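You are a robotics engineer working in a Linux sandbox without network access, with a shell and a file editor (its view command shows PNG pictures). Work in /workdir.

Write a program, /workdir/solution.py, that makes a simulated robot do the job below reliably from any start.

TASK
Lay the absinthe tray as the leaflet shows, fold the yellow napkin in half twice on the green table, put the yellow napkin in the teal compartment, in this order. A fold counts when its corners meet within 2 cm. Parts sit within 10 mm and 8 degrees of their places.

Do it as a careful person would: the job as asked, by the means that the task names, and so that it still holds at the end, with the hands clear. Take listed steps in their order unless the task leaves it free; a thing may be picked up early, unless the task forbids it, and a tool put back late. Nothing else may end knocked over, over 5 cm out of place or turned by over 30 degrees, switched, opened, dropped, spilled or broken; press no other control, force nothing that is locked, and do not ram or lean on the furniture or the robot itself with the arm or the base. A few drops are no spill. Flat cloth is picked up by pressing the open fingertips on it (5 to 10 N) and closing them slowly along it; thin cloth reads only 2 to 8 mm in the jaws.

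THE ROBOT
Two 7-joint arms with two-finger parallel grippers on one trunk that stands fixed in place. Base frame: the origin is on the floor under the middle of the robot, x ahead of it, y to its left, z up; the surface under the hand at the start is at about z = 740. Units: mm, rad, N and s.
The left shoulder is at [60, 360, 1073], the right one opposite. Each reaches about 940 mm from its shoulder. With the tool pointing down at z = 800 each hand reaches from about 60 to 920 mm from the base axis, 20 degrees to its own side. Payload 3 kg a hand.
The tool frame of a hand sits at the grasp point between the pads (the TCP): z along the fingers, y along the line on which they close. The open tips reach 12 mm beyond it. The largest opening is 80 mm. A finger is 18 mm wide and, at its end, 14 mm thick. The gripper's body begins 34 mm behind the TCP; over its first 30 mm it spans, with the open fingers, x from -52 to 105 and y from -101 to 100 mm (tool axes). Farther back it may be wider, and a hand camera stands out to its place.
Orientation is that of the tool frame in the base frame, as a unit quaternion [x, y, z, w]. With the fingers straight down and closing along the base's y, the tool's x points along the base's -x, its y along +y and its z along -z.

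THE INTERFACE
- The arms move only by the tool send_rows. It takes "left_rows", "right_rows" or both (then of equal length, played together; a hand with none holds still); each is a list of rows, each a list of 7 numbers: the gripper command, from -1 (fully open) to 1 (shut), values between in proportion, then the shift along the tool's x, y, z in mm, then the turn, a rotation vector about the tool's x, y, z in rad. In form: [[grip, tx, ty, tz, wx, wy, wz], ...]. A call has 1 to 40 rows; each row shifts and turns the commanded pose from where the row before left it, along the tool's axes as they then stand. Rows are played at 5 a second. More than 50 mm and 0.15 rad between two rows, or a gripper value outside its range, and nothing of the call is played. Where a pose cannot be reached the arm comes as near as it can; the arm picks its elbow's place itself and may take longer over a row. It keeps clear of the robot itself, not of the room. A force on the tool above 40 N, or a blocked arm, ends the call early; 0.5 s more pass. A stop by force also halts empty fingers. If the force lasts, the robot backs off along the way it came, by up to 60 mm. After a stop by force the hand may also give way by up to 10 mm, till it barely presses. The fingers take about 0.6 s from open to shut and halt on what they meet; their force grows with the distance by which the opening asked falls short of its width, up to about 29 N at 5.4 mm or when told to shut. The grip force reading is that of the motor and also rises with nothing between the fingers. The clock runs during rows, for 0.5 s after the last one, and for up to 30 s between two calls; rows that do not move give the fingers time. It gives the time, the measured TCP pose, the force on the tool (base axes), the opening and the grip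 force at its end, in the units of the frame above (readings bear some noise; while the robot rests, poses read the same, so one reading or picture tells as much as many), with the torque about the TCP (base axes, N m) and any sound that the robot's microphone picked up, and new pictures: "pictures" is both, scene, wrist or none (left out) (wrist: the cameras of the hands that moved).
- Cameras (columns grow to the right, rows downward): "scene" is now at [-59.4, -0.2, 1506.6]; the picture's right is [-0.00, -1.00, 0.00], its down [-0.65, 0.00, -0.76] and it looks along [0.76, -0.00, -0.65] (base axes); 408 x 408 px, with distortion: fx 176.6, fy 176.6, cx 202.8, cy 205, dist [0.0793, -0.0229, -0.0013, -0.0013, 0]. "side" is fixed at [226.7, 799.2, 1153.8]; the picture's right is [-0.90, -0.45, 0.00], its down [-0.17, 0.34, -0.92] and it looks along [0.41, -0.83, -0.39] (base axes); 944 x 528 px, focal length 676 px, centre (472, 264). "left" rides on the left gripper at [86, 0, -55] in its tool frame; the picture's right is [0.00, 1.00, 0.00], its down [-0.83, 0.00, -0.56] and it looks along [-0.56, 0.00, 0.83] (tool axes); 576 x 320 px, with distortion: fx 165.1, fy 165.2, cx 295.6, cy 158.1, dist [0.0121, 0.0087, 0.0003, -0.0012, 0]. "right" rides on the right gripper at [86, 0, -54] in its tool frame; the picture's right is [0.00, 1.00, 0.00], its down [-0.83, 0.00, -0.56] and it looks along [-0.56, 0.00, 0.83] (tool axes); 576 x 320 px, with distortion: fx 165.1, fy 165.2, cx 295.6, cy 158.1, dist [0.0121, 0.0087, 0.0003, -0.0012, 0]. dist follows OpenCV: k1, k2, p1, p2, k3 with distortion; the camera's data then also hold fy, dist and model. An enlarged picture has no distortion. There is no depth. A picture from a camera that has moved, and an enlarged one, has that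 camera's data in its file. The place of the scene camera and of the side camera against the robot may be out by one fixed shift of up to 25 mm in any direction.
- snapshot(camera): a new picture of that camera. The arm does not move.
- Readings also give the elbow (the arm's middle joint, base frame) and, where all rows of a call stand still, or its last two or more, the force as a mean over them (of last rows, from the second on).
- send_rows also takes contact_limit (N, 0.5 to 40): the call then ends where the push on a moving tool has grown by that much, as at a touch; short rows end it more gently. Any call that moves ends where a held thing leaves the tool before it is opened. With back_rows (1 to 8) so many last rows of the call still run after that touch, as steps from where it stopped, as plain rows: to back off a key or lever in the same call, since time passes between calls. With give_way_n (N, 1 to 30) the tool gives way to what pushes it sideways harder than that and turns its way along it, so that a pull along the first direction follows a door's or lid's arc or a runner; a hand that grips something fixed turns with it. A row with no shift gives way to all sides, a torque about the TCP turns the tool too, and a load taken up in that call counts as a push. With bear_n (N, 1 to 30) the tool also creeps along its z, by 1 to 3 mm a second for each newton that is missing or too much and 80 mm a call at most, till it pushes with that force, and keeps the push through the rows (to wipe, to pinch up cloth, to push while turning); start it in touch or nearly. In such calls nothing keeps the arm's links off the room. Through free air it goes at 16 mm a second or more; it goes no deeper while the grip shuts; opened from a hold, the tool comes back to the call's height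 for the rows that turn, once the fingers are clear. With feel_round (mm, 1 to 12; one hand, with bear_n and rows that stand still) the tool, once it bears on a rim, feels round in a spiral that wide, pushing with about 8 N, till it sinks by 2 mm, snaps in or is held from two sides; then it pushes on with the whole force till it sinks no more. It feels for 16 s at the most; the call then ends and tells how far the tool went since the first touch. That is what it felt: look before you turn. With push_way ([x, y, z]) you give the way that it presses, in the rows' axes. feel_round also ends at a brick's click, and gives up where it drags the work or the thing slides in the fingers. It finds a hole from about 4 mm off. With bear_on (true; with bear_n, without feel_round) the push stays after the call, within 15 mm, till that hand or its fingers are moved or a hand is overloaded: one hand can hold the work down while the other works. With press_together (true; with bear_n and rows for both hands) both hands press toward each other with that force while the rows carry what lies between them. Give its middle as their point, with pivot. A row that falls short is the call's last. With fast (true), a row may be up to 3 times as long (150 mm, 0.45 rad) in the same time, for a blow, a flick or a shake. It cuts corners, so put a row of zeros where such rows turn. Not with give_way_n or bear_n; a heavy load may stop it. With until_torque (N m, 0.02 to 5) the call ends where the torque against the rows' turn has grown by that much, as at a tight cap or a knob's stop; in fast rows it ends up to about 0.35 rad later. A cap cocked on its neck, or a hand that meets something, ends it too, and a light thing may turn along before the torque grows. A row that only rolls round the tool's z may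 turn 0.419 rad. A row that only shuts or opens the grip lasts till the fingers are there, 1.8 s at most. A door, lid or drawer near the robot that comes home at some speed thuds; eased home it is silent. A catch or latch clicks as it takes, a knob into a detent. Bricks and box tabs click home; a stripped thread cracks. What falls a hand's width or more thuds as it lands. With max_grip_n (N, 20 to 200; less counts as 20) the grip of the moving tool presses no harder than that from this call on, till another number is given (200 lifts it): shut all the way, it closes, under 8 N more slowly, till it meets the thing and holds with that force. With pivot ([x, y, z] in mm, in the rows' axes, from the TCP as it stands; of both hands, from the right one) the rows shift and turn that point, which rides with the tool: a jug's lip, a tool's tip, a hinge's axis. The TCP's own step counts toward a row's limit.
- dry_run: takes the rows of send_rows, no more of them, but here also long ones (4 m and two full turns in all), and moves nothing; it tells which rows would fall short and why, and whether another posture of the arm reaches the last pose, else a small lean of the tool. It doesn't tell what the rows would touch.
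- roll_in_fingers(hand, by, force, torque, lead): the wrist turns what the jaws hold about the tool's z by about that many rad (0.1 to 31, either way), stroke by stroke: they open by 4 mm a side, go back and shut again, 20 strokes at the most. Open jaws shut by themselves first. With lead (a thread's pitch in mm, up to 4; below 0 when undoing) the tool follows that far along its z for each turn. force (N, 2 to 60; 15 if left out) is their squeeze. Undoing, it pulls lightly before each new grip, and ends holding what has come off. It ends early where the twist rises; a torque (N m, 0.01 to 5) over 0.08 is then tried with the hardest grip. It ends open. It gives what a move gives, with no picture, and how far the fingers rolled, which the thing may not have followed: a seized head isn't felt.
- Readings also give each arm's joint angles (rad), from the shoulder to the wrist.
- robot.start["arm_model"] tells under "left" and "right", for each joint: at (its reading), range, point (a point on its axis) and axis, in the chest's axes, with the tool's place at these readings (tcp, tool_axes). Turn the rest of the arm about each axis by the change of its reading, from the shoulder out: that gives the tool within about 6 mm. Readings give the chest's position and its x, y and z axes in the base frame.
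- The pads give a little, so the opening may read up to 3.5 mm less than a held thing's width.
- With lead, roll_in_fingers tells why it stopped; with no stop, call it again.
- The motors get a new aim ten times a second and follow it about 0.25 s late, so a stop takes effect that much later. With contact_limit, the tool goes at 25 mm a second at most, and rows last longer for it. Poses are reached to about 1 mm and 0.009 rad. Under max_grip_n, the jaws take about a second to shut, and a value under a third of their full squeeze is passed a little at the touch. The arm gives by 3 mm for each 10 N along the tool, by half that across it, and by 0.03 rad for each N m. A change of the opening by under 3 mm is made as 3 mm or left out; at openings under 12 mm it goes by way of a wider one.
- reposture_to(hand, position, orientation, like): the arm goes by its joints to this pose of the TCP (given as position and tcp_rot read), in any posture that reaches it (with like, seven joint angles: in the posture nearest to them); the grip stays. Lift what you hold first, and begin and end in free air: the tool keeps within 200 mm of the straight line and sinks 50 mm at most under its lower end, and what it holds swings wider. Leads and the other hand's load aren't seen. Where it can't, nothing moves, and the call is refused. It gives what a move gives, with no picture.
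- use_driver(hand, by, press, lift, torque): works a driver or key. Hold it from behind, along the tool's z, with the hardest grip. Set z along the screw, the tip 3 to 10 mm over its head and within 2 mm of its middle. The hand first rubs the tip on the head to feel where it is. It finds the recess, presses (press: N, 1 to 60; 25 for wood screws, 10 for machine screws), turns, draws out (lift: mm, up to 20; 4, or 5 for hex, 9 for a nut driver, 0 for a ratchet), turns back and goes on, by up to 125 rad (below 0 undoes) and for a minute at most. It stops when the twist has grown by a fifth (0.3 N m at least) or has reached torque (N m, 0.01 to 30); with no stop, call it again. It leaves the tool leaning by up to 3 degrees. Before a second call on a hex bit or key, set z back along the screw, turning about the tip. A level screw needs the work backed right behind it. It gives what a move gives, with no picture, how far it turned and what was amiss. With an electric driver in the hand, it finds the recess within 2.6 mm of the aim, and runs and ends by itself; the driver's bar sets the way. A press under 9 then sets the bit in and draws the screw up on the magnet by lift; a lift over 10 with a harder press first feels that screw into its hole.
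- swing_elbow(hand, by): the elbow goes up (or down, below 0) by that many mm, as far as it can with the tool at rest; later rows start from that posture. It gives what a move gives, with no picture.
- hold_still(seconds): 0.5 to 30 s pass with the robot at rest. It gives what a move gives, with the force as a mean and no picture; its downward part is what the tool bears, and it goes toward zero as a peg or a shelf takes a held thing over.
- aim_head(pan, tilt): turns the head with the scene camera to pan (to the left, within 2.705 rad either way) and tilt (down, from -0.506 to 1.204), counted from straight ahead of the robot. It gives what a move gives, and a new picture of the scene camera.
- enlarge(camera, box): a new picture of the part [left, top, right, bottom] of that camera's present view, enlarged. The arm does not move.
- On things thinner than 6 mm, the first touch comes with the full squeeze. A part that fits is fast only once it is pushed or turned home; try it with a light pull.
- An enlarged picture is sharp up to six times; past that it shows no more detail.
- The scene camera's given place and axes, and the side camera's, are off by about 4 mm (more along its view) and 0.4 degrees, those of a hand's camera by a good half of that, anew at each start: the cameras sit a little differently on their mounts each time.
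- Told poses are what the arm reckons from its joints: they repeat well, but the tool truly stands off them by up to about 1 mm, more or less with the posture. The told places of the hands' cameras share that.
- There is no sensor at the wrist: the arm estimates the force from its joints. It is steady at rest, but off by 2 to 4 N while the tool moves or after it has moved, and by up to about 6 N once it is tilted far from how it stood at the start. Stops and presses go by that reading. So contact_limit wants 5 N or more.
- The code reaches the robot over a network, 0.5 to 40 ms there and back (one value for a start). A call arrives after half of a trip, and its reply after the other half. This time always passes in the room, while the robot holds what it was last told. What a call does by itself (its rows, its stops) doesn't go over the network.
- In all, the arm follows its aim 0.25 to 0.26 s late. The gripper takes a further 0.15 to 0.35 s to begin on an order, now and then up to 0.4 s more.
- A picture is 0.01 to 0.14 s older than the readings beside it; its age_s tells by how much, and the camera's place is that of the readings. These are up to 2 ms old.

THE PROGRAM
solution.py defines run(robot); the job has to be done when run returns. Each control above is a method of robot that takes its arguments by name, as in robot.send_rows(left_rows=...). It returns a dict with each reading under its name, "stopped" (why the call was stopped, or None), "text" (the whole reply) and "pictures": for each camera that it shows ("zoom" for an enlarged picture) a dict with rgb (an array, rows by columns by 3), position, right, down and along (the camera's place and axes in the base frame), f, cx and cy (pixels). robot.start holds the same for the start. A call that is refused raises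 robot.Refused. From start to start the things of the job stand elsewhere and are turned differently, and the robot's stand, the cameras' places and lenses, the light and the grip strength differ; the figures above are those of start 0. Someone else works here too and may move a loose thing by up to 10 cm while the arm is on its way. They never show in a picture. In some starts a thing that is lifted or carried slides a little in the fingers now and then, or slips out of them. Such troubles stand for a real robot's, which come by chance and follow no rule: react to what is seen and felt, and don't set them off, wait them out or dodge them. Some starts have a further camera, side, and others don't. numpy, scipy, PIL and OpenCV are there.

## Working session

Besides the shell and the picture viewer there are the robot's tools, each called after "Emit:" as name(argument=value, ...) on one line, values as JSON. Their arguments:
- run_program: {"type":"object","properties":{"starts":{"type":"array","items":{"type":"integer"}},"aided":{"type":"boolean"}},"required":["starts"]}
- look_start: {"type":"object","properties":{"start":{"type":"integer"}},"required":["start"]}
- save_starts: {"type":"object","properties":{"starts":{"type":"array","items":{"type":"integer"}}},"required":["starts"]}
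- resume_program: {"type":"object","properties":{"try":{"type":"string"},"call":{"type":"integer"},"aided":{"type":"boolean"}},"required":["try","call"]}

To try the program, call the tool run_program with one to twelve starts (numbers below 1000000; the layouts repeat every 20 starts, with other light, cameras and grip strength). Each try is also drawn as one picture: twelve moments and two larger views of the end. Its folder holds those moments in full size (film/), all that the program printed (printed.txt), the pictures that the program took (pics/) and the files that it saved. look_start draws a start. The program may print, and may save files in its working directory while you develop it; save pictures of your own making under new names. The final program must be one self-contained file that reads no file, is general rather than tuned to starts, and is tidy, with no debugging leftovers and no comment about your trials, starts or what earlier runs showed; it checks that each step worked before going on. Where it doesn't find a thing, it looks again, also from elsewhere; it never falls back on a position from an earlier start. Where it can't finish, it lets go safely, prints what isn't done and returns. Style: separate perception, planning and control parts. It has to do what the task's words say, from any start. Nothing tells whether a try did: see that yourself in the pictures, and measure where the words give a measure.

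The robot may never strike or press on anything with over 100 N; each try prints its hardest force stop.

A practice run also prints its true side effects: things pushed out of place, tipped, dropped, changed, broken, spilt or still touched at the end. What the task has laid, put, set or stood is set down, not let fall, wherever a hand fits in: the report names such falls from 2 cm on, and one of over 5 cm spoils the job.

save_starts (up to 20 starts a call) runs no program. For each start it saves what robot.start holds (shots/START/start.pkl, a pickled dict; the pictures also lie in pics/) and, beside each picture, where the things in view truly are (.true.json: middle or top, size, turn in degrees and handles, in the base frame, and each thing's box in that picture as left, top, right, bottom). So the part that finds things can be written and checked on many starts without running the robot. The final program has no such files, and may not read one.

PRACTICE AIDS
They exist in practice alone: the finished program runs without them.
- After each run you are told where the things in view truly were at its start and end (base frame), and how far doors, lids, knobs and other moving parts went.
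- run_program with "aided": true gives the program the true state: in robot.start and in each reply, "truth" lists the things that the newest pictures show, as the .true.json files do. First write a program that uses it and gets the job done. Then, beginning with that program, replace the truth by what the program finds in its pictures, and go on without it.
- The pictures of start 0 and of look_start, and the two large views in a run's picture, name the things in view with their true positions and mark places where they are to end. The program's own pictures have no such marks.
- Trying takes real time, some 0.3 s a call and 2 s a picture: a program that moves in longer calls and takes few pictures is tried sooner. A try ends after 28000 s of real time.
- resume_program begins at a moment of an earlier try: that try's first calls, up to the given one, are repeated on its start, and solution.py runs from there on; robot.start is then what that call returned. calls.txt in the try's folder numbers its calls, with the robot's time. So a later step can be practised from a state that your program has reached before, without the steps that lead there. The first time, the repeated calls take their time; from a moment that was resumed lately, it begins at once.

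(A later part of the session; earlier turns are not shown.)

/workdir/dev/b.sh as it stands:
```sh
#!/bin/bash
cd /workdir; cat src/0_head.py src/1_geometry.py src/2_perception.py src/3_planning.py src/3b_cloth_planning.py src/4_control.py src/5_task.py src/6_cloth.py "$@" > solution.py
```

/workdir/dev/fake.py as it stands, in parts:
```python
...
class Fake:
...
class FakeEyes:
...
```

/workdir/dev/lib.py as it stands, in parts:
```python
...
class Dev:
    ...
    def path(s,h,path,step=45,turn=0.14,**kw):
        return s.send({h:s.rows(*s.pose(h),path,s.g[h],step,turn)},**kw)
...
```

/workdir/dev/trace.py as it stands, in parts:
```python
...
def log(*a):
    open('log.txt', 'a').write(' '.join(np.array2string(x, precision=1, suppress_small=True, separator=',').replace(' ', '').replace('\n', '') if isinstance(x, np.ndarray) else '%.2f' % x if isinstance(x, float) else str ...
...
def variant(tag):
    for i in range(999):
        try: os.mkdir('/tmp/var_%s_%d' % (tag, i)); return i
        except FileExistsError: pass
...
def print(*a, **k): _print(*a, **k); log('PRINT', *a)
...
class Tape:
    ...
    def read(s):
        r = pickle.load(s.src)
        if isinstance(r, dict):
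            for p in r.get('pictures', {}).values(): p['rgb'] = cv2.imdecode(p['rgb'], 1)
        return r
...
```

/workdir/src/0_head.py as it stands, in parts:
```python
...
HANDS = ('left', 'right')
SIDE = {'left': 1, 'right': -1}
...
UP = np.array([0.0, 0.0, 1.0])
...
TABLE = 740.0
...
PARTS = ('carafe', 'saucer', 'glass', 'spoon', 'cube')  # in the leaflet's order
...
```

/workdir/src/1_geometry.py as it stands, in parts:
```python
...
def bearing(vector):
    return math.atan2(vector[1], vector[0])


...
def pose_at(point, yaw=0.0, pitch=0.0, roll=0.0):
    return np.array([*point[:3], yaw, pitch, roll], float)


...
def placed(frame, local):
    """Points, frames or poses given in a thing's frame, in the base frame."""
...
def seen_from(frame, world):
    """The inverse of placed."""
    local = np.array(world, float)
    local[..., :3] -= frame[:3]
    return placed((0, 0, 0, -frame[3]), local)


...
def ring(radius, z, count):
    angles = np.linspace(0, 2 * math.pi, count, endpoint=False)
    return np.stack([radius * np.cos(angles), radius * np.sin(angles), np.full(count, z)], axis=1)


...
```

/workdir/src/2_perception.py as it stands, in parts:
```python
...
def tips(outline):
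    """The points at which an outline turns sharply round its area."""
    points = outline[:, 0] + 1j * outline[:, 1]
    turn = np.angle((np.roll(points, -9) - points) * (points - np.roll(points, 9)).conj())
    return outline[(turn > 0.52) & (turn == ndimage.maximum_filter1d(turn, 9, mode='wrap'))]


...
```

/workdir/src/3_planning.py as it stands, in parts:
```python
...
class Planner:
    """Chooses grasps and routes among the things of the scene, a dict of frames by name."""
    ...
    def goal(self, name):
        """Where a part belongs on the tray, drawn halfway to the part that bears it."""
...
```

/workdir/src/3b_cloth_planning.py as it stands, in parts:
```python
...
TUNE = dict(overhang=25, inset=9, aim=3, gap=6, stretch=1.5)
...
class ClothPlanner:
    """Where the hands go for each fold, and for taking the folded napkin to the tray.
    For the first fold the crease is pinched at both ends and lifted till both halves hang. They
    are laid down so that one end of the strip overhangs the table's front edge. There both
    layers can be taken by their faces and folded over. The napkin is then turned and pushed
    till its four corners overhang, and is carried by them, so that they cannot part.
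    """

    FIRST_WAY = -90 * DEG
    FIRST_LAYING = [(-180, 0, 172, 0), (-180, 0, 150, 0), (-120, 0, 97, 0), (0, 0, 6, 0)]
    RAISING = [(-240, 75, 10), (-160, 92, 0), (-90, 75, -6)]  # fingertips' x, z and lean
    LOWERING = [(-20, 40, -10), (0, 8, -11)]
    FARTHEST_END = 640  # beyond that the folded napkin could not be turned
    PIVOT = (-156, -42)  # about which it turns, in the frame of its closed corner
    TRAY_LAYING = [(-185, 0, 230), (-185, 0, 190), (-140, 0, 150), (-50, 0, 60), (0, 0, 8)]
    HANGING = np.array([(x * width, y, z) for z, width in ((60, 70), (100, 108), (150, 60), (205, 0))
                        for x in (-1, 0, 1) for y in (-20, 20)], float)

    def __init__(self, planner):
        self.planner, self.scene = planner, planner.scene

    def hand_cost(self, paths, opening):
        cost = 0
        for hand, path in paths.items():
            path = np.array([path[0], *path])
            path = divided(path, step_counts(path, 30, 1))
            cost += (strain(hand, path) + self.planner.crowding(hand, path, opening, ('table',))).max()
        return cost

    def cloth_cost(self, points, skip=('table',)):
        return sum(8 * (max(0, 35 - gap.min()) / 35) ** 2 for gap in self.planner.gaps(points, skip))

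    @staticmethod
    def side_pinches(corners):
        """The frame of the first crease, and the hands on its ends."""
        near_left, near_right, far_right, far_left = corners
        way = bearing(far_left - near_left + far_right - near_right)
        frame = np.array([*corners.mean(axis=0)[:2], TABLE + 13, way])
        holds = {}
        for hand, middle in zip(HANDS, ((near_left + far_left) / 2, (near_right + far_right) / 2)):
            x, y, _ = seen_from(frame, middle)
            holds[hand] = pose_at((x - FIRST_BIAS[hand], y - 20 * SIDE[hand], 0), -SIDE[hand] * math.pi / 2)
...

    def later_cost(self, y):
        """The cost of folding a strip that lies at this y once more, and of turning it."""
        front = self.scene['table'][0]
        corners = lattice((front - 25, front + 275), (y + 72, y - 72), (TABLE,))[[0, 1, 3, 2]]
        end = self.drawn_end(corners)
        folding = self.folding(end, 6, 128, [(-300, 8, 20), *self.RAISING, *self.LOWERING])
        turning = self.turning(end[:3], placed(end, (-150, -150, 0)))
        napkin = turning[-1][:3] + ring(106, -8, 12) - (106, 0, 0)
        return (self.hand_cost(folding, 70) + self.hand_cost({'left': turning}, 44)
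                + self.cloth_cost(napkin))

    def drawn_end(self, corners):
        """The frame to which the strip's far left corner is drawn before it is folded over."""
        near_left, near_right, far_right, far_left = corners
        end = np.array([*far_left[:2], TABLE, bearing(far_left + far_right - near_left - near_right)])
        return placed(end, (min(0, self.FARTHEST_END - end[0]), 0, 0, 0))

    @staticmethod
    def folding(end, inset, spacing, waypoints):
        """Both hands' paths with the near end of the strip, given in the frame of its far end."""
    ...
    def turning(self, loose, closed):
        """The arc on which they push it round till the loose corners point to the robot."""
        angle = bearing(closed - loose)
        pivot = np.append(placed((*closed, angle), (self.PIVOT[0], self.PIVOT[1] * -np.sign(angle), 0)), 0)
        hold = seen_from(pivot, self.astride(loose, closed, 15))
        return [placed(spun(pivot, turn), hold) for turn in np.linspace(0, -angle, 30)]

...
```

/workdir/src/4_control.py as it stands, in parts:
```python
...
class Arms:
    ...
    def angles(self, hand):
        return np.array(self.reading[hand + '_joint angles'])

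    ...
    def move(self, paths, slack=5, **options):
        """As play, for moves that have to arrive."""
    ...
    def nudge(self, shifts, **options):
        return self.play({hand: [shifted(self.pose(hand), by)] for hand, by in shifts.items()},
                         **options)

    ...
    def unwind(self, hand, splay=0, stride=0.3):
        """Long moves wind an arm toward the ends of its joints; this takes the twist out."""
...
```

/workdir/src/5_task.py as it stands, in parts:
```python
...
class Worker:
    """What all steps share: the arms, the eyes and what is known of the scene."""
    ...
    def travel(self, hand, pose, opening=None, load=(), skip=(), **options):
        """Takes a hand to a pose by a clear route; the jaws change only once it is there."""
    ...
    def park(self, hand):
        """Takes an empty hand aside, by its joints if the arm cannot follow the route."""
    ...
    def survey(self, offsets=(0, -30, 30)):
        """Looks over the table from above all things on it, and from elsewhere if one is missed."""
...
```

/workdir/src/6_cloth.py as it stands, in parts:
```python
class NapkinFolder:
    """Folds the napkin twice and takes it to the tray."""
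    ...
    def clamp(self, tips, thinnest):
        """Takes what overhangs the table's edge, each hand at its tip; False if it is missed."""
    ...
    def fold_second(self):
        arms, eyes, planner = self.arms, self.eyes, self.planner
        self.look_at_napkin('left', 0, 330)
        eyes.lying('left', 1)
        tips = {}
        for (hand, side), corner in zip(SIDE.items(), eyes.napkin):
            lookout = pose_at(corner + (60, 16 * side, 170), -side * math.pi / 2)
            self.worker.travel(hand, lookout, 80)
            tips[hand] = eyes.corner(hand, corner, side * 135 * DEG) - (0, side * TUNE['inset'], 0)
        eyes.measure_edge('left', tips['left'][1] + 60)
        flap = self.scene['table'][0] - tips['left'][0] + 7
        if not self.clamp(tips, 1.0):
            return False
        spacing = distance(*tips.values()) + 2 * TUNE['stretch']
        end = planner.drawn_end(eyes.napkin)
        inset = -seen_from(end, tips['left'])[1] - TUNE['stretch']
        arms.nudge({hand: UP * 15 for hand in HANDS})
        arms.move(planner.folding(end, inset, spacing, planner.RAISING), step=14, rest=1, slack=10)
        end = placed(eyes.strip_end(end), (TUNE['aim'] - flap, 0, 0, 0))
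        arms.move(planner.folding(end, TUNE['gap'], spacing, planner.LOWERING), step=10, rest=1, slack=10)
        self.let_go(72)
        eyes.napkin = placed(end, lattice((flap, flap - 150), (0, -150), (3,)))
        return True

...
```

```bash
cd /workdir && python3 - <<'EOF'
p='src/3b_cloth_planning.py'; s=open(p).read()
a=s.index("    def later_cost(self, y):"); b=s.index("    @staticmethod\n    def folding(")
s=s[:a]+'''    def later_cost(self, y):
        """The cost of folding a strip that lies at this y once more, and of turning it."""
        end = np.array([self.scene['table'][0] + 278, y + 72, TABLE, 0])
        return (self.hand_cost(self.folding(end, 6, 128, [(-300, 60, 5)]), 80)
                + self.drawing(end)[0])

    def drawing(self, end):
        """The cost, and the frame to which the strip's far end is best drawn before the fold."""
        options = []
        for pull in range(0, 121, 30):
            drawn = placed(end, (-pull, 0, 0, 0))
            folding = self.folding(drawn, 6, 128, self.RAISING + self.LOWERING)
            turning = self.turning(drawn[:3], placed(drawn, (-150, -150, 0)))
            napkin = turning[-1][:3] + ring(106, -8, 12) - (91, 0, 0)
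            options.append((self.hand_cost(folding, 70) + self.hand_cost({'left': turning[::3]}, 44)
                            + self.cloth_cost(napkin) + pull / 40, drawn))
        return min(options, key=lambda option: option[0])

'''+s[b:]
s=s.replace("RAISING = [(-240, 75, 10),","RAISING = [(-240, 75, 0),").replace("    FARTHEST_END = 640  # beyond that the folded napkin could not be turned\n","")
s=s.replace("np.linspace(0, -angle, 30)]","np.linspace(0, -angle, 31)]")
open(p,'w').write(s)
p='src/6_cloth.py'; s=open(p).read()
s=s.replace('''        end = planner.drawn_end(eyes.napkin)
        inset = -seen_from(end, tips['left'])[1] - TUNE['stretch']
        arms.nudge({hand: UP * 15 for hand in HANDS})
''','''        near_left, near_right, far_right, far_left = eyes.napkin
        end = np.array([*far_left[:2], TABLE, bearing(far_left + far_right - near_left - near_right)])
        inset = -seen_from(end, tips['left'])[1] - TUNE['stretch']
        arms.nudge({hand: UP * 15 for hand in HANDS})
        arms.move(planner.folding(end, inset, spacing, planner.RAISING[:1]), step=14, slack=10)
        end = planner.drawing(end)[1]
''')
open(p,'w').write(s)
EOF
cat > /tmp/t2.py <<'EOF'
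import sys; sys.path[:0]=['/workdir','/workdir/dev']
from fake import *
for k in range(20):
    r=Fake(k); e=FakeEyes(r,None); sc={n:f for n,f in e.scene.items()}
    pl=Planner(sc,{})
    for n in PARTS: sc[n]=pl.goal(n)
    P=ClothPlanner(pl); F=sc['table'][0]; t=time.time()
    print(k,'F %.0f'%F,'leaf %.0f'%(sc['leaflet'][0]-F),' '.join('%d:%.0f/%.0f'%(y,P.later_cost(y),F+278-P.drawing(np.array([F+278,y+72,740,0]))[1][0]) for y in range(-103,160,40)),'%.1fs'%(time.time()-t))
EOF
bash dev/b.sh dev/trace.py; python3 /tmp/t2.py
```

```text
0 F 370 leaf 450 -103:2015/0 -63:1/30 -23:1/0 17:1/0 57:1/0 97:2/0 137:11/0 0.5s
1 F 320 leaf 395 -103:3021/30 -63:4/60 -23:2/60 17:2/60 57:4/60 97:1007/30 137:1014/30 0.4s
2 F 420 leaf 420 -103:5071/0 -63:3035/60 -23:3/30 17:1/30 57:1/30 97:1/30 137:2/60 0.5s
3 F 370 leaf 431 -103:2/30 -63:1/30 -23:1/30 17:1/30 57:2/30 97:3/60 137:5/30 0.5s
4 F 420 leaf 367 -103:2/90 -63:2/90 -23:2/90 17:2/90 57:2/90 97:3/90 137:6/90 0.5s
5 F 420 leaf 420 -103:6065/120 -63:1015/90 -23:2/30 17:1/30 57:1/30 97:1/30 137:8/60 0.5s
6 F 470 leaf 420 -103:12201/120 -63:9122/0 -23:4050/60 17:1030/0 57:2/60 97:2/60 137:3/90 0.5s
7 F 370 leaf 488 -103:18353/120 -63:17199/120 -23:7058/120 17:2020/120 57:2015/120 97:2/0 137:3/0 0.5s
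8 F 470 leaf 420 -103:5/120 -63:3/120 -23:2/90 17:2/60 57:2/60 97:14/60 137:17/90 0.4s
9 F 370 leaf 491 -103:1008/0 -63:1/0 -23:0/0 17:0/0 57:0/0 97:8/0 137:17/0 0.5s
10 F 270 leaf 405 -103:2020/30 -63:1012/30 -23:5/60 17:12/120 57:1025/30 97:1036/0 137:2036/0 0.4s
11 F 470 leaf 420 -103:5/120 -63:3/120 -23:2/90 17:2/60 57:2/60 97:10/60 137:16/90 0.4s
12 F 270 leaf 413 -103:1018/0 -63:1009/30 -23:4/30 17:4/60 57:1010/30 97:2025/30 137:2045/30 0.4s
13 F 370 leaf 420 -103:4/30 -63:1/30 -23:1/30 17:1/30 57:1/30 97:2/30 137:14/30 0.5s
14 F 420 leaf 420 -103:2/90 -63:2/60 -23:2/30 17:5/30 57:16/30 97:16/30 137:1025/0 0.4s
15 F 470 leaf 399 -103:5/120 -63:3/120 -23:2/90 17:2/60 57:2/60 97:7/60 137:17/90 0.4s
16 F 270 leaf 487 -103:3026/0 -63:1006/0 -23:2/0 17:2/0 57:1006/0 97:1013/0 137:2035/0 0.5s
17 F 420 leaf 420 -103:12188/0 -63:9159/0 -23:7079/0 17:3030/0 57:5/0 97:1/30 137:2/60 0.5s
18 F 320 leaf 468 -103:1005/0 -63:2/0 -23:0/0 17:0/0 57:2/0 97:1005/0 137:1015/0 0.4s
19 F 420 leaf 468 -103:4033/120 -63:1013/120 -23:1/30 17:1/30 57:1/30 97:1/30 137:10/60 0.5s
```

```bash
cd /workdir && cat > dev/y6.py <<'EOF'
def run(robot):
    w = Worker(robot); w.survey(); f = NapkinFolder(w); arms = w.arms; planner = f.planner; v = variant('y6')
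    splay = v % 2; cases = [[(470, 100, 60), (470, 60, 60), (470, -20, 90), (470, -60, 120), (420, 100, 30), (420, 20, 90), (420, -100, 90)], [(370, 100, 0), (370, 50, 30), (370, -60, 30), (320, 50, 60), (320, -60, 60), (270, -23, 60), (270, 17, 60)]][v // 2]
    if v == 3: splay = 0; cases = [(470, 140, 90), (470, 120, 120), (470, 20, 120), (470, -100, 120), (420, 140, 60), (420, 60, 90), (370, 137, 0)]
    for F, y0, pull in cases:
        w.scene['table'][0] = F
        tips = {h: np.array([F - 25, y0 + 64 * s, 741]) for h, s in SIDE.items()}
        try:
            for h in HANDS:
                s = SIDE[h]; w.travel(h, pose_at(tips[h] + (60, 25 * s, 170), -s * math.pi / 2), 80)
                if splay: arms.unwind(h, 1.0)
            log('CASE', F, y0, pull, 'splay', splay, arms.angles('left'), arms.angles('right'))
            f.clamp(tips, -1); log(' clamp', arms.angles('left'), arms.angles('right'))
            end = np.array([F + 278, y0 + 72, TABLE, 0]); arms.nudge({hand: UP * 15 for hand in HANDS})
            arms.move(planner.folding(end, 8, 130, planner.RAISING[:1]), step=14, slack=10); log(' raised', arms.angles('left'), arms.angles('right'))
            end[0] -= pull
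            arms.move(planner.folding(end, 8, 130, planner.RAISING[:1]), step=14, slack=10); log(' pulled', arms.angles('left'), arms.angles('right'))
            arms.move(planner.folding(end, 8, 130, planner.RAISING[1:]), step=14, slack=10); log(' over', arms.angles('left'), arms.angles('right'))
        except Trouble as e: log(e)
        arms.nudge({hand: UP * 80 + [0, 30 * SIDE[hand], 0] for hand in HANDS})
        for h in HANDS: w.park(h)
EOF
bash dev/b.sh dev/trace.py dev/y6.py
```

```text
(no output)
```

Emit:
run_program(starts=[648,668,688,708], aided=true)

```text
start 648: the program ran to its end; ended at 339 s after 152 calls; force stops 0; side effects: none; picture: runs/077_start648/film.png
truly, at the start (base frame, mm): walnut serving tray middle [672.0, -430.0, 751.0], turned -85.0 degrees; corked water carafe middle [768.0, 220.0, 794.0], turned 40.0 degrees; green-rimmed saucer middle [542.0, 170.0, 749.0], turned -91.0 degrees; absinthe glass middle [613.0, 420.0, 803.0], turned -74.0 degrees; slotted spoon middle [651.0, 325.0, 760.0], turned 180.0 degrees; sugar cube middle [566.0, 251.0, 748.0], turned 2.0 degrees; yellow napkin middle [650.0, -15.0, 740.0], its own corners [[490.0, 137.0, 741.0], [499.0, -164.0, 741.0], [802.0, -160.0, 741.0], [790.0, 142.0, 741.0]], 100% lying open; green table top [820.0, -50.0, 740.0], turned -90.0 degrees; teal compartment top [606.0, -435.0, 746.0], turned -85.0 degrees; spoon rest middle [670.0, 325.0, 749.0], turned -90.0 degrees
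truly, at the end (base frame, mm): walnut serving tray middle [672.0, -430.0, 751.0], turned -85.0 degrees; corked water carafe middle [768.0, 220.0, 794.0], turned 40.0 degrees; green-rimmed saucer middle [542.0, 170.0, 749.0], turned -91.0 degrees; absinthe glass middle [613.0, 420.0, 803.0], turned -74.0 degrees; slotted spoon middle [651.0, 325.0, 760.0], turned 180.0 degrees; sugar cube middle [566.0, 251.0, 748.0], turned 2.0 degrees; yellow napkin middle [650.0, -15.0, 740.0], its own corners [[490.0, 137.0, 741.0], [499.0, -164.0, 741.0], [802.0, -160.0, 741.0], [790.0, 142.0, 741.0]], 100% lying open; green table top [820.0, -50.0, 740.0], turned -90.0 degrees; teal compartment top [606.0, -435.0, 746.0], turned -85.0 degrees

start 668: the program ran to its end; ended at 369 s after 174 calls; force stops 0; side effects: none; picture: runs/077_start668/film.png
truly, at the start (base frame, mm): walnut serving tray middle [672.0, -430.0, 751.0], turned -85.0 degrees; corked water carafe middle [768.0, 220.0, 794.0], turned 40.0 degrees; green-rimmed saucer middle [542.0, 170.0, 749.0], turned -91.0 degrees; absinthe glass middle [613.0, 420.0, 803.0], turned -74.0 degrees; slotted spoon middle [651.0, 325.0, 760.0], turned 180.0 degrees; sugar cube middle [566.0, 251.0, 748.0], turned 2.0 degrees; yellow napkin middle [650.0, -15.0, 740.0], its own corners [[490.0, 137.0, 741.0], [499.0, -164.0, 741.0], [802.0, -160.0, 741.0], [790.0, 142.0, 741.0]], 100% lying open; green table top [820.0, -50.0, 740.0], turned -90.0 degrees; teal compartment top [606.0, -435.0, 746.0], turned -85.0 degrees; spoon rest middle [670.0, 325.0, 749.0], turned -90.0 degrees
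truly, at the end (base frame, mm): walnut serving tray middle [672.0, -430.0, 751.0], turned -85.0 degrees; corked water carafe middle [768.0, 220.0, 794.0], turned 40.0 degrees; green-rimmed saucer middle [546.0, 167.0, 749.0], turned -69.0 degrees; absinthe glass middle [613.0, 420.0, 803.0], turned -74.0 degrees; slotted spoon middle [651.0, 325.0, 760.0], turned 180.0 degrees; sugar cube middle [566.0, 251.0, 748.0], turned 2.0 degrees; yellow napkin middle [650.0, -15.0, 740.0], its own corners [[493.0, 138.0, 741.0], [499.0, -165.0, 741.0], [802.0, -160.0, 741.0], [790.0, 142.0, 741.0]], 100% lying open; green table top [820.0, -50.0, 740.0], turned -90.0 degrees; teal compartment top [606.0, -435.0, 746.0], turned -85.0 degrees

start 688: the program ran to its end; ended at 320 s after 134 calls; force stops 0; side effects: none; picture: runs/077_start688/film.png
truly, at the start (base frame, mm): walnut serving tray middle [672.0, -429.0, 751.0], turned -85.0 degrees; corked water carafe middle [768.0, 220.0, 794.0], turned 40.0 degrees; green-rimmed saucer middle [542.0, 170.0, 749.0], turned -91.0 degrees; absinthe glass middle [613.0, 420.0, 803.0], turned -74.0 degrees; slotted spoon middle [651.0, 325.0, 760.0], turned 180.0 degrees; sugar cube middle [566.0, 251.0, 748.0], turned 2.0 degrees; yellow napkin middle [650.0, -15.0, 740.0], its own corners [[490.0, 137.0, 741.0], [499.0, -164.0, 741.0], [802.0, -160.0, 741.0], [790.0, 142.0, 741.0]], 100% lying open; green table top [820.0, -50.0, 740.0], turned -90.0 degrees; teal compartment top [606.0, -435.0, 746.0], turned -85.0 degrees; spoon rest middle [670.0, 325.0, 749.0], turned -90.0 degrees
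truly, at the end (base frame, mm): walnut serving tray middle [672.0, -429.0, 751.0], turned -85.0 degrees; corked water carafe middle [768.0, 220.0, 794.0], turned 40.0 degrees; green-rimmed saucer middle [537.0, 163.0, 749.0], turned -119.0 degrees; absinthe glass middle [613.0, 420.0, 803.0], turned -74.0 degrees; slotted spoon middle [651.0, 325.0, 760.0], turned 180.0 degrees; sugar cube middle [566.0, 251.0, 748.0], turned 2.0 degrees; yellow napkin middle [650.0, -15.0, 740.0], its own corners [[490.0, 137.0, 741.0], [499.0, -164.0, 741.0], [802.0, -160.0, 741.0], [790.0, 142.0, 741.0]], 100% lying open; green table top [820.0, -50.0, 740.0], turned -90.0 degrees; teal compartment top [606.0, -435.0, 746.0], turned -85.0 degrees

start 708: the program ran to its end; ended at 313 s after 132 calls; force stops 0; side effects: none; picture: runs/077_start708/film.png
truly, at the start (base frame, mm): walnut serving tray middle [672.0, -430.0, 751.0], turned -85.0 degrees; corked water carafe middle [768.0, 220.0, 794.0], turned 40.0 degrees; green-rimmed saucer middle [542.0, 170.0, 749.0], turned -91.0 degrees; absinthe glass middle [613.0, 420.0, 803.0], turned -74.0 degrees; slotted spoon middle [651.0, 325.0, 760.0], turned 180.0 degrees; sugar cube middle [566.0, 251.0, 748.0], turned 2.0 degrees; yellow napkin middle [650.0, -15.0, 740.0], its own corners [[490.0, 137.0, 741.0], [499.0, -164.0, 741.0], [802.0, -160.0, 741.0], [790.0, 142.0, 741.0]], 100% lying open; green table top [820.0, -50.0, 740.0], turned -90.0 degrees; teal compartment top [606.0, -435.0, 746.0], turned -85.0 degrees; spoon rest middle [670.0, 325.0, 749.0], turned -90.0 degrees
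truly, at the end (base frame, mm): walnut serving tray middle [672.0, -430.0, 751.0], turned -85.0 degrees; corked water carafe middle [768.0, 220.0, 794.0], turned 40.0 degrees; green-rimmed saucer middle [544.0, 182.0, 749.0], turned -47.0 degrees; absinthe glass middle [613.0, 420.0, 803.0], turned -74.0 degrees; slotted spoon middle [651.0, 325.0, 760.0], turned 180.0 degrees; sugar cube middle [566.0, 251.0, 748.0], turned 2.0 degrees; yellow napkin middle [650.0, -15.0, 740.0], its own corners [[490.0, 137.0, 741.0], [499.0, -164.0, 741.0], [802.0, -160.0, 741.0], [790.0, 142.0, 741.0]], 100% lying open; green table top [820.0, -50.0, 740.0], turned -90.0 degrees; teal compartment top [606.0, -435.0, 746.0], turned -85.0 degrees
```

```bash
cd /workdir && for r in runs/077*; do echo $r; grep -v "  rec" $r/log.txt | sed 's/ #0//; s/NAP clamp True 0.00 0.00//; s/ F \[.*//' | cut -c1-230 | awk '/^CASE/{printf "\n"} {printf "%s |", $0}'; echo; done
```

```text
runs/077_start648

CASE 370 100 0 splay 0 [0.3,-0.2,0.1,2.8,0.1,0.6,-1.1] [0.5,0.1,0.3,2.4,-0.1,0.6,-0.7] | lean 27 | clamp [-0.3,0.4,0.7,2.7,-2.2,0.6,1.] [1.,0.5,-0.1,2.3,-1.5,0.3,0.8] | raised [-0.7,0.3,1.,2.7,-0.7,0.4,-0.6] [0.4,0.4,0.4,2.3,-0.4,0.5,-0.5] | pulled [-0.6,0.3,1.,2.7,-0.7,0.4,-0.6] [0.4,0.4,0.4,2.3,-0.4,0.5,-0.5] | over [-0.5,0.6,0.9,2.2,-0.7,0.8,-0.8] [0.3,0.7,0.4,1.8,-0.3,0.8,-0.7] |
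CASE 370 50 30 splay 0 [0.4,-0.1,0.2,2.7,0.,0.6,-1.] [0.5,0.,0.2,2.5,-0.,0.6,-0.8] | lean 27 | clamp [0.2,0.4,0.4,2.6,-2.1,0.5,1.] [0.8,0.5,-0.,2.4,-1.7,0.3,0.9] | raised [-0.2,0.3,0.7,2.6,-0.5,0.4,-0.6] [0.2,0.3,0.5,2.4,-0.4,0.4,-0.5] | pulled [-0.2,0.2,0.8,2.7,-0.4,0.3,-0.6] [0.3,0.3,0.5,2.5,-0.4,0.4,-0.5] | over [-0.2,0.5,0.7,2.2,-0.4,0.7,-0.8] [0.1,0.6,0.5,2.,-0.3,0.7,-0.8] |
CASE 370 -60 30 splay 0 [0.6,0.1,0.1,2.5,-0.,0.6,-0.8] [0.4,-0.1,0.1,2.7,0.,0.6,-1.] | lean 27 | clamp [1.1,0.5,-0.2,2.4,-1.7,0.3,0.9] [0.2,0.4,0.4,2.6,-2.1,0.5,1.] | raised [0.4,0.3,0.4,2.4,-0.3,0.5,-0.6] [-0.3,0.2,0.8,2.6,-0.5,0.4,-0.7] | pulled [0.4,0.3,0.4,2.5,-0.3,0.4,-0.5] [-0.3,0.2,0.8,2.7,-0.4,0.3,-0.6] | over [0.3,0.6,0.4,2.,-0.2,0.7,-0.8] [-0.2,0.5,0.7,2.2,-0.4,0.7,-0.8] |
CASE 320 50 60 splay 0 [0.5,-0.2,0.1,2.8,0.1,0.6,-1.] [0.7,-0.,0.1,2.6,0.,0.6,-0.8] | lean 27 | clamp [-0.1,0.4,0.8,2.7,-2.1,0.6,1.] [0.9,0.4,0.,2.5,-1.7,0.4,1.] | raised [-0.6,0.3,1.1,2.7,-0.7,0.4,-0.4] [0.3,0.3,0.5,2.5,-0.3,0.4,-0.5] | pulled [-0.8,0.2,1.4,2.9,-0.6,0.3,-0.3] [0.4,0.2,0.6,2.7,-0.3,0.3,-0.4] | over [-0.5,0.5,1.,2.4,-0.7,0.6,-0.6] [0.2,0.4,0.5,2.3,-0.2,0.6,-0.7] |
CASE 320 -60 60 splay 0 [0.5,-0.,0.3,2.6,0.,0.6,-0.7] [0.4,-0.3,0.2,2.8,0.1,0.6,-1.] | lean 27 | clamp [0.7,0.4,0.2,2.5,-1.7,0.5,1.] [0.4,0.3,0.3,2.7,-2.1,0.4,1.2] | raised [0.2,0.3,0.6,2.5,-0.5,0.4,-0.4] [-0.1,0.1,0.7,2.8,-0.2,0.3,-0.7] | pulled [0.2,0.2,0.7,2.6,-0.4,0.4,-0.3] [-0.,-0.,0.8,2.9,0.,0.2,-0.8] | over [0.1,0.5,0.6,2.2,-0.4,0.6,-0.6] [-0.1,0.3,0.6,2.5,-0.2,0.5,-0.9] |
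CASE 270 -23 60 splay 0 [0.6,-0.2,0.3,2.8,0.1,0.6,-0.8] [0.6,-0.3,0.2,2.9,0.1,0.6,-0.8] | lean 22 | clamp [0.5,0.4,0.5,2.6,-1.7,0.5,1.] [-0.,0.5,0.8,2.7,-1.9,0.6,1.] | raised [-0.,0.2,0.8,2.7,-0.5,0.4,-0.3] [-0.6,0.3,1.2,2.8,-0.7,0.4,-0.2] | pulled [-0.,0.1,1.,2.8,-0.4,0.3,-0.3] [-0.7,0.2,1.5,2.9,-0.7,0.3,-0.1] | over [-0.1,0.4,0.8,2.4,-0.4,0.5,-0.6] [-0.5,0.5,1.1,2.5,-0.7,0.6,-0.4] |
CASE 270 17 60 splay 0 [0.6,-0.3,0.2,2.9,0.1,0.6,-0.8] [-1.1,0.7,1.8,2.7,-0.9,0.9,-0.1] | lean 22 | clamp [0.1,0.4,0.7,2.7,-1.9,0.6,1.] [-0.,0.6,0.9,2.6,-1.8,0.7,1.] | raised [-0.4,0.2,1.1,2.8,-0.6,0.3,-0.3] [-0.5,0.5,1.2,2.6,-1.,0.6,0.] | pulled [-0.6,0.1,1.5,2.9,-0.4,0.3,-0.3] [-0.5,0.4,1.3,2.8,-1.,0.5,0.2] | over [-0.4,0.4,1.,2.5,-0.6,0.6,-0.5] [-0.5,0.7,1.2,2.4,-0.9,0.7,-0.2] |
runs/077_start668

CASE 470 100 60 splay 1 [-0.3,0.1,0.6,2.5,-0.1,0.6,-1.2] [0.,0.4,0.7,2.1,-0.4,0.8,-0.6] | lean 27 | clamp [-0.1,0.5,0.4,2.4,-2.2,0.4,0.8] [0.6,0.6,0.2,2.1,-1.5,0.4,0.6] | raised [-0.4,0.4,0.7,2.4,-0.6,0.5,-0.7] [0.1,0.6,0.6,2.,-0.6,0.7,-0.5] | pulled [-0.4,0.3,0.8,2.6,-0.6,0.4,-0.7] [0.1,0.5,0.6,2.2,-0.6,0.6,-0.4] | over [-0.3,0.6,0.7,2.,-0.5,0.8,-0.9] [0.1,0.8,0.6,1.6,-0.5,0.9,-0.7] |
CASE 470 60 60 splay 1 [-0.4,0.1,0.8,2.4,-0.2,0.6,-1.] [-0.1,0.3,0.7,2.2,-0.3,0.7,-0.7] | lean 27 | clamp [0.1,0.5,0.4,2.4,-2.1,0.4,0.8] [0.5,0.6,0.2,2.2,-1.6,0.4,0.6] | raised [-0.3,0.5,0.7,2.3,-0.6,0.5,-0.7] [0.,0.6,0.6,2.1,-0.6,0.6,-0.5] | pulled [-0.3,0.3,0.8,2.5,-0.6,0.4,-0.6] [0.,0.5,0.7,2.3,-0.6,0.6,-0.4] | over [-0.3,0.7,0.7,2.,-0.5,0.8,-0.8] [0.,0.8,0.6,1.7,-0.5,0.9,-0.7] |
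CASE 470 -20 90 splay 1 [-0.3,0.3,0.9,2.3,-0.4,0.7,-0.7] [-0.2,0.2,0.7,2.3,-0.2,0.7,-0.9] | lean 27 | clamp [0.3,0.6,0.4,2.3,-1.8,0.4,0.7] [0.3,0.5,0.2,2.3,-1.9,0.4,0.8] | raised [-0.2,0.6,0.7,2.2,-0.7,0.6,-0.5] [-0.2,0.5,0.7,2.3,-0.6,0.6,-0.6] | pulled [-0.2,0.4,0.8,2.4,-0.7,0.5,-0.4] [-0.2,0.3,0.7,2.5,-0.5,0.4,-0.5] | over [-0.2,0.7,0.8,1.9,-0.6,0.8,-0.7] [-0.2,0.6,0.7,2.,-0.5,0.8,-0.8] |
CASE 470 -60 120 splay 1 [-0.3,0.4,0.9,2.2,-0.5,0.8,-0.6] [-0.3,0.1,0.7,2.4,-0.2,0.6,-1.] | lean 27 | clamp [0.3,0.6,0.4,2.2,-1.7,0.5,0.6] [0.1,0.5,0.4,2.4,-2.,0.4,0.8] | raised [-0.1,0.6,0.8,2.1,-0.7,0.7,-0.4] [-0.3,0.4,0.7,2.3,-0.6,0.5,-0.7] | pulled [-0.1,0.5,0.8,2.4,-0.7,0.5,-0.3] [-0.4,0.2,0.9,2.7,-0.5,0.3,-0.6] | over [-0.1,0.7,0.8,1.9,-0.6,0.8,-0.6] [-0.3,0.6,0.7,2.2,-0.5,0.7,-0.8] |
CASE 420 100 30 splay 1 [-0.3,-0.1,0.7,2.6,0.1,0.6,-1.2] [-0.,0.3,0.8,2.2,-0.3,0.7,-0.6] | lean 27 | clamp [-0.4,0.5,0.8,2.6,-2.2,0.6,0.8] [0.5,0.6,0.3,2.2,-1.6,0.5,0.7] | raised [-0.7,0.5,1.,2.5,-0.8,0.5,-0.5] [0.1,0.6,0.7,2.1,-0.6,0.6,-0.4] | pulled [-0.7,0.4,1.1,2.6,-0.8,0.5,-0.5] [0.1,0.5,0.7,2.2,-0.6,0.6,-0.3] | over [-0.6,0.7,0.9,2.1,-0.8,0.9,-0.7] [0.,0.8,0.7,1.7,-0.5,0.9,-0.6] |
CASE 420 20 90 splay 1 [-0.2,0.1,0.7,2.5,-0.1,0.6,-0.9] [-0.2,0.1,0.8,2.4,-0.2,0.6,-0.8] | lean 27 | clamp [0.2,0.5,0.4,2.5,-2.,0.5,0.9] [0.3,0.5,0.4,2.4,-1.8,0.5,0.8] | raised [-0.2,0.4,0.8,2.4,-0.6,0.5,-0.5] [-0.1,0.5,0.8,2.3,-0.6,0.5,-0.5] | pulled [-0.3,0.3,0.9,2.7,-0.6,0.4,-0.4] [-0.1,0.3,0.8,2.6,-0.6,0.4,-0.3] | over [-0.3,0.6,0.8,2.2,-0.6,0.7,-0.7] [-0.2,0.6,0.8,2.1,-0.5,0.7,-0.6] |
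CASE 420 -100 90 splay 1 [-0.1,0.3,0.9,2.2,-0.4,0.7,-0.6] [-0.3,-0.1,0.7,2.6,0.1,0.6,-1.2] | lean 27 | clamp [0.5,0.6,0.4,2.2,-1.6,0.5,0.7] [-0.4,0.5,0.8,2.6,-2.2,0.6,0.8] | raised [0.,0.6,0.7,2.1,-0.7,0.7,-0.3] [-0.7,0.5,1.,2.5,-0.8,0.5,-0.5] | pulled [0.1,0.5,0.8,2.3,-0.7,0.6,-0.2] [-0.9,0.3,1.3,2.8,-0.8,0.4,-0.4] | over [-0.,0.7,0.8,1.9,-0.6,0.8,-0.5] [-0.6,0.6,1.,2.3,-0.8,0.7,-0.7] |
runs/077_start688

CASE 470 140 90 splay 0 [0.2,0.,0.1,2.5,-0.,0.6,-1.3] [0.6,0.4,0.1,2.,-0.1,0.8,-0.8] | lean 27 | clamp [0.3,0.4,0.,2.4,-2.4,0.2,1.1] [1.2,0.7,-0.4,2.1,-0.9,0.1,0.3] | raised [-0.2,0.3,0.5,2.5,-0.4,0.4,-1.] [0.5,0.6,0.3,1.9,-0.2,0.7,-0.6] | pulled [-0.3,0.1,0.6,2.7,-0.3,0.3,-1.] [0.6,0.5,0.3,2.2,-0.3,0.5,-0.5] | over [-0.3,0.5,0.6,2.2,-0.4,0.7,-1.] [0.4,0.8,0.3,1.6,-0.2,0.9,-0.8] |
CASE 470 120 120 splay 0 [0.2,0.,0.1,2.5,-0.,0.6,-1.2] [0.7,0.3,0.,2.1,-0.,0.7,-0.8] | lean 27 | clamp [0.3,0.4,0.,2.4,-2.4,0.2,1.1] [1.3,0.7,-0.5,2.2,-0.8,0.1,0.2] | raised [-0.1,0.3,0.4,2.4,-0.3,0.4,-1.] [0.5,0.6,0.2,2.,-0.2,0.6,-0.7] | pulled [-0.1,0.1,0.6,2.8,-0.2,0.3,-0.9] [0.6,0.4,0.3,2.3,-0.2,0.5,-0.5] | over [-0.1,0.4,0.5,2.3,-0.2,0.6,-1.1] [0.4,0.6,0.3,1.8,-0.1,0.8,-0.8] |
CASE 470 20 120 splay 0 [0.2,0.1,0.3,2.3,-0.1,0.7,-1.] [0.4,0.2,0.2,2.3,-0.1,0.7,-0.9] | lean 27 | clamp [0.6,0.5,-0.1,2.3,-1.9,0.2,0.9] [0.9,0.6,-0.3,2.3,-1.7,0.1,0.8] | raised [0.,0.4,0.5,2.3,-0.4,0.5,-0.8] [0.2,0.4,0.4,2.2,-0.3,0.5,-0.7] | pulled [0.1,0.2,0.6,2.6,-0.3,0.4,-0.6] [0.2,0.3,0.5,2.5,-0.3,0.4,-0.6] | over [0.,0.5,0.5,2.1,-0.3,0.7,-0.9] [0.1,0.5,0.4,2.1,-0.3,0.7,-0.8] |
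CASE 470 -100 120 splay 0 [0.6,0.3,0.1,2.1,-0.,0.7,-0.9] [0.3,0.1,0.1,2.5,0.,0.6,-1.2] | lean 27 | clamp [1.3,0.7,-0.5,2.2,-1.,0.,0.3] [0.4,0.5,-0.1,2.4,-2.3,0.2,1.1] | raised [0.5,0.5,0.3,2.,-0.2,0.6,-0.7] [-0.1,0.3,0.5,2.4,-0.3,0.4,-0.9] | pulled [0.6,0.4,0.3,2.3,-0.2,0.5,-0.5] [-0.1,0.1,0.6,2.8,-0.2,0.3,-0.9] | over [0.4,0.6,0.3,1.9,-0.2,0.8,-0.8] [-0.1,0.4,0.5,2.3,-0.3,0.6,-1.] |
CASE 420 140 60 splay 0 [0.2,-0.1,0.1,2.7,0.,0.6,-1.3] [0.7,0.3,0.1,2.1,-0.1,0.7,-0.7] | lean 27 | clamp [-0.2,0.4,0.5,2.6,-2.4,0.4,1.] [1.2,0.6,-0.4,2.2,-1.1,0.2,0.5] | raised [-0.5,0.3,0.8,2.6,-0.5,0.4,-0.8] [0.5,0.5,0.3,2.1,-0.3,0.6,-0.6] | pulled [-0.5,0.1,0.9,2.8,-0.3,0.3,-0.9] [0.6,0.4,0.3,2.2,-0.3,0.5,-0.5] | over [-0.4,0.5,0.7,2.3,-0.5,0.7,-1.] [0.4,0.7,0.3,1.7,-0.2,0.8,-0.7] |
CASE 420 60 90 splay 0 [0.2,-0.,0.3,2.6,0.,0.6,-1.1] [0.6,0.2,0.1,2.3,-0.,0.7,-0.9] | lean 27 | clamp [0.3,0.4,0.2,2.5,-2.1,0.4,1.] [1.2,0.6,-0.4,2.3,-1.5,0.1,0.8] | raised [-0.2,0.3,0.6,2.5,-0.5,0.4,-0.7] [0.4,0.4,0.3,2.3,-0.3,0.5,-0.7] | pulled [-0.2,0.1,0.7,2.7,-0.3,0.3,-0.7] [0.4,0.3,0.4,2.5,-0.3,0.4,-0.5] | over [-0.2,0.5,0.6,2.3,-0.4,0.6,-0.9] [0.3,0.5,0.4,2.,-0.2,0.7,-0.8] |
CASE 370 137 0 splay 0 [0.4,-0.2,-0.,2.8,-0.,0.6,-1.2] [0.6,0.2,0.3,2.3,-0.1,0.7,-0.6] | lean 27 | clamp [-0.5,0.5,0.8,2.7,-2.3,0.6,0.9] [1.1,0.6,-0.1,2.2,-1.3,0.3,0.7] | raised [-0.8,0.2,1.1,2.7,-0.6,0.4,-0.7] [0.4,0.5,0.4,2.2,-0.4,0.5,-0.4] | pulled [-0.8,0.2,1.1,2.7,-0.7,0.4,-0.7] [0.4,0.5,0.4,2.2,-0.4,0.6,-0.4] | over [-0.6,0.6,0.9,2.2,-0.7,0.8,-0.8] [0.3,0.7,0.4,1.7,-0.3,0.9,-0.7] |
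runs/077_start708

CASE 470 100 60 splay 0 [0.3,0.1,0.1,2.5,-0.,0.6,-1.2] [0.5,0.3,0.1,2.1,-0.1,0.7,-0.8] | lean 27 | clamp [0.5,0.5,-0.1,2.4,-2.3,0.2,1.2] [1.2,0.7,-0.4,2.2,-1.1,0.1,0.4] | raised [-0.3,0.4,0.6,2.4,-0.5,0.5,-0.8] [0.4,0.5,0.3,2.,-0.3,0.6,-0.7] | pulled [-0.3,0.3,0.7,2.6,-0.4,0.4,-0.8] [0.4,0.4,0.3,2.2,-0.3,0.5,-0.6] | over [-0.3,0.6,0.6,2.,-0.5,0.8,-0.9] [0.3,0.8,0.3,1.6,-0.2,0.9,-0.8] |
CASE 470 60 60 splay 0 [0.3,0.1,0.1,2.4,-0.,0.6,-1.1] [0.5,0.2,0.1,2.2,-0.,0.7,-0.9] | lean 27 | clamp [0.6,0.5,-0.1,2.3,-2.1,0.2,1.] [1.3,0.7,-0.6,2.2,-1.3,-0.,0.5] | raised [-0.,0.4,0.5,2.4,-0.4,0.5,-0.8] [0.3,0.5,0.3,2.1,-0.3,0.6,-0.7] | pulled [0.,0.3,0.5,2.5,-0.3,0.4,-0.8] [0.4,0.4,0.3,2.3,-0.3,0.5,-0.6] | over [-0.1,0.6,0.5,2.,-0.3,0.7,-1.] [0.3,0.7,0.3,1.8,-0.2,0.8,-0.9] |
CASE 470 -20 90 splay 0 [0.3,0.2,0.3,2.3,-0.1,0.7,-0.9] [0.5,0.1,0.1,2.4,-0.,0.7,-1.1] | lean 27 | clamp [0.8,0.5,-0.1,2.3,-1.7,0.2,0.8] [1.,0.6,-0.4,2.3,-2.,0.1,1.1] | raised [0.1,0.5,0.5,2.2,-0.4,0.5,-0.7] [0.1,0.4,0.4,2.3,-0.3,0.5,-0.8] | pulled [0.1,0.3,0.5,2.5,-0.4,0.4,-0.6] [0.1,0.3,0.5,2.5,-0.3,0.4,-0.7] | over [0.1,0.6,0.5,1.9,-0.3,0.8,-0.8] [0.1,0.5,0.4,2.,-0.3,0.7,-0.9] |
CASE 470 -60 120 splay 0 [0.3,0.3,0.3,2.2,-0.1,0.7,-0.8] [0.3,0.1,0.1,2.4,-0.,0.6,-1.1] | lean 27 | clamp [0.9,0.6,-0.2,2.2,-1.5,0.2,0.6] [0.6,0.5,-0.1,2.3,-2.1,0.2,1.] | raised [0.2,0.5,0.4,2.1,-0.4,0.6,-0.6] [-0.,0.4,0.5,2.4,-0.4,0.5,-0.8] | pulled [0.3,0.3,0.5,2.4,-0.4,0.4,-0.5] [0.,0.2,0.6,2.7,-0.3,0.3,-0.7] | over [0.2,0.6,0.5,2.,-0.3,0.8,-0.8] [-0.1,0.5,0.5,2.2,-0.3,0.6,-1.] |
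CASE 420 100 30 splay 0 [0.4,-0.1,0.,2.6,0.,0.6,-1.2] [0.6,0.2,0.1,2.2,-0.,0.7,-0.8] | lean 27 | clamp [0.3,0.4,0.1,2.5,-2.3,0.3,1.1] [1.2,0.6,-0.4,2.2,-1.3,0.2,0.6] | raised [-0.1,0.2,0.5,2.6,-0.3,0.4,-0.9] [0.4,0.5,0.3,2.2,-0.3,0.5,-0.6] | pulled [-0.1,0.2,0.6,2.7,-0.3,0.3,-0.9] [0.4,0.4,0.4,2.2,-0.3,0.5,-0.6] | over [-0.1,0.5,0.5,2.1,-0.3,0.7,-1.] [0.3,0.7,0.3,1.7,-0.2,0.8,-0.8] |
CASE 420 20 90 splay 0 [0.3,0.,0.3,2.5,-0.,0.6,-1.] [0.5,0.1,0.1,2.4,-0.,0.6,-0.9] | lean 27 | clamp [0.5,0.5,0.1,2.4,-2.,0.3,0.9] [1.,0.5,-0.3,2.3,-1.8,0.2,1.] | raised [-0.,0.4,0.6,2.4,-0.4,0.5,-0.6] [0.3,0.4,0.4,2.4,-0.3,0.5,-0.7] | pulled [-0.,0.2,0.7,2.7,-0.4,0.3,-0.6] [0.3,0.2,0.4,2.6,-0.3,0.4,-0.6] | over [-0.1,0.5,0.6,2.2,-0.4,0.7,-0.8] [0.2,0.5,0.4,2.1,-0.2,0.7,-0.8] |
CASE 420 -100 90 splay 0 [0.5,0.2,0.3,2.2,-0.1,0.7,-0.7] [0.4,-0.1,0.,2.6,0.,0.6,-1.2] | lean 27 | clamp [1.,0.6,-0.2,2.2,-1.4,0.2,0.7] [0.3,0.4,0.1,2.5,-2.3,0.3,1.1] | raised [0.4,0.5,0.4,2.2,-0.4,0.6,-0.5] [-0.1,0.2,0.5,2.6,-0.3,0.4,-0.9] | pulled [0.4,0.4,0.5,2.4,-0.3,0.5,-0.4] [-0.1,0.1,0.6,2.8,-0.2,0.3,-0.9] | over [0.3,0.6,0.4,1.9,-0.3,0.8,-0.7] [-0.2,0.4,0.5,2.3,-0.3,0.6,-1.] |
```

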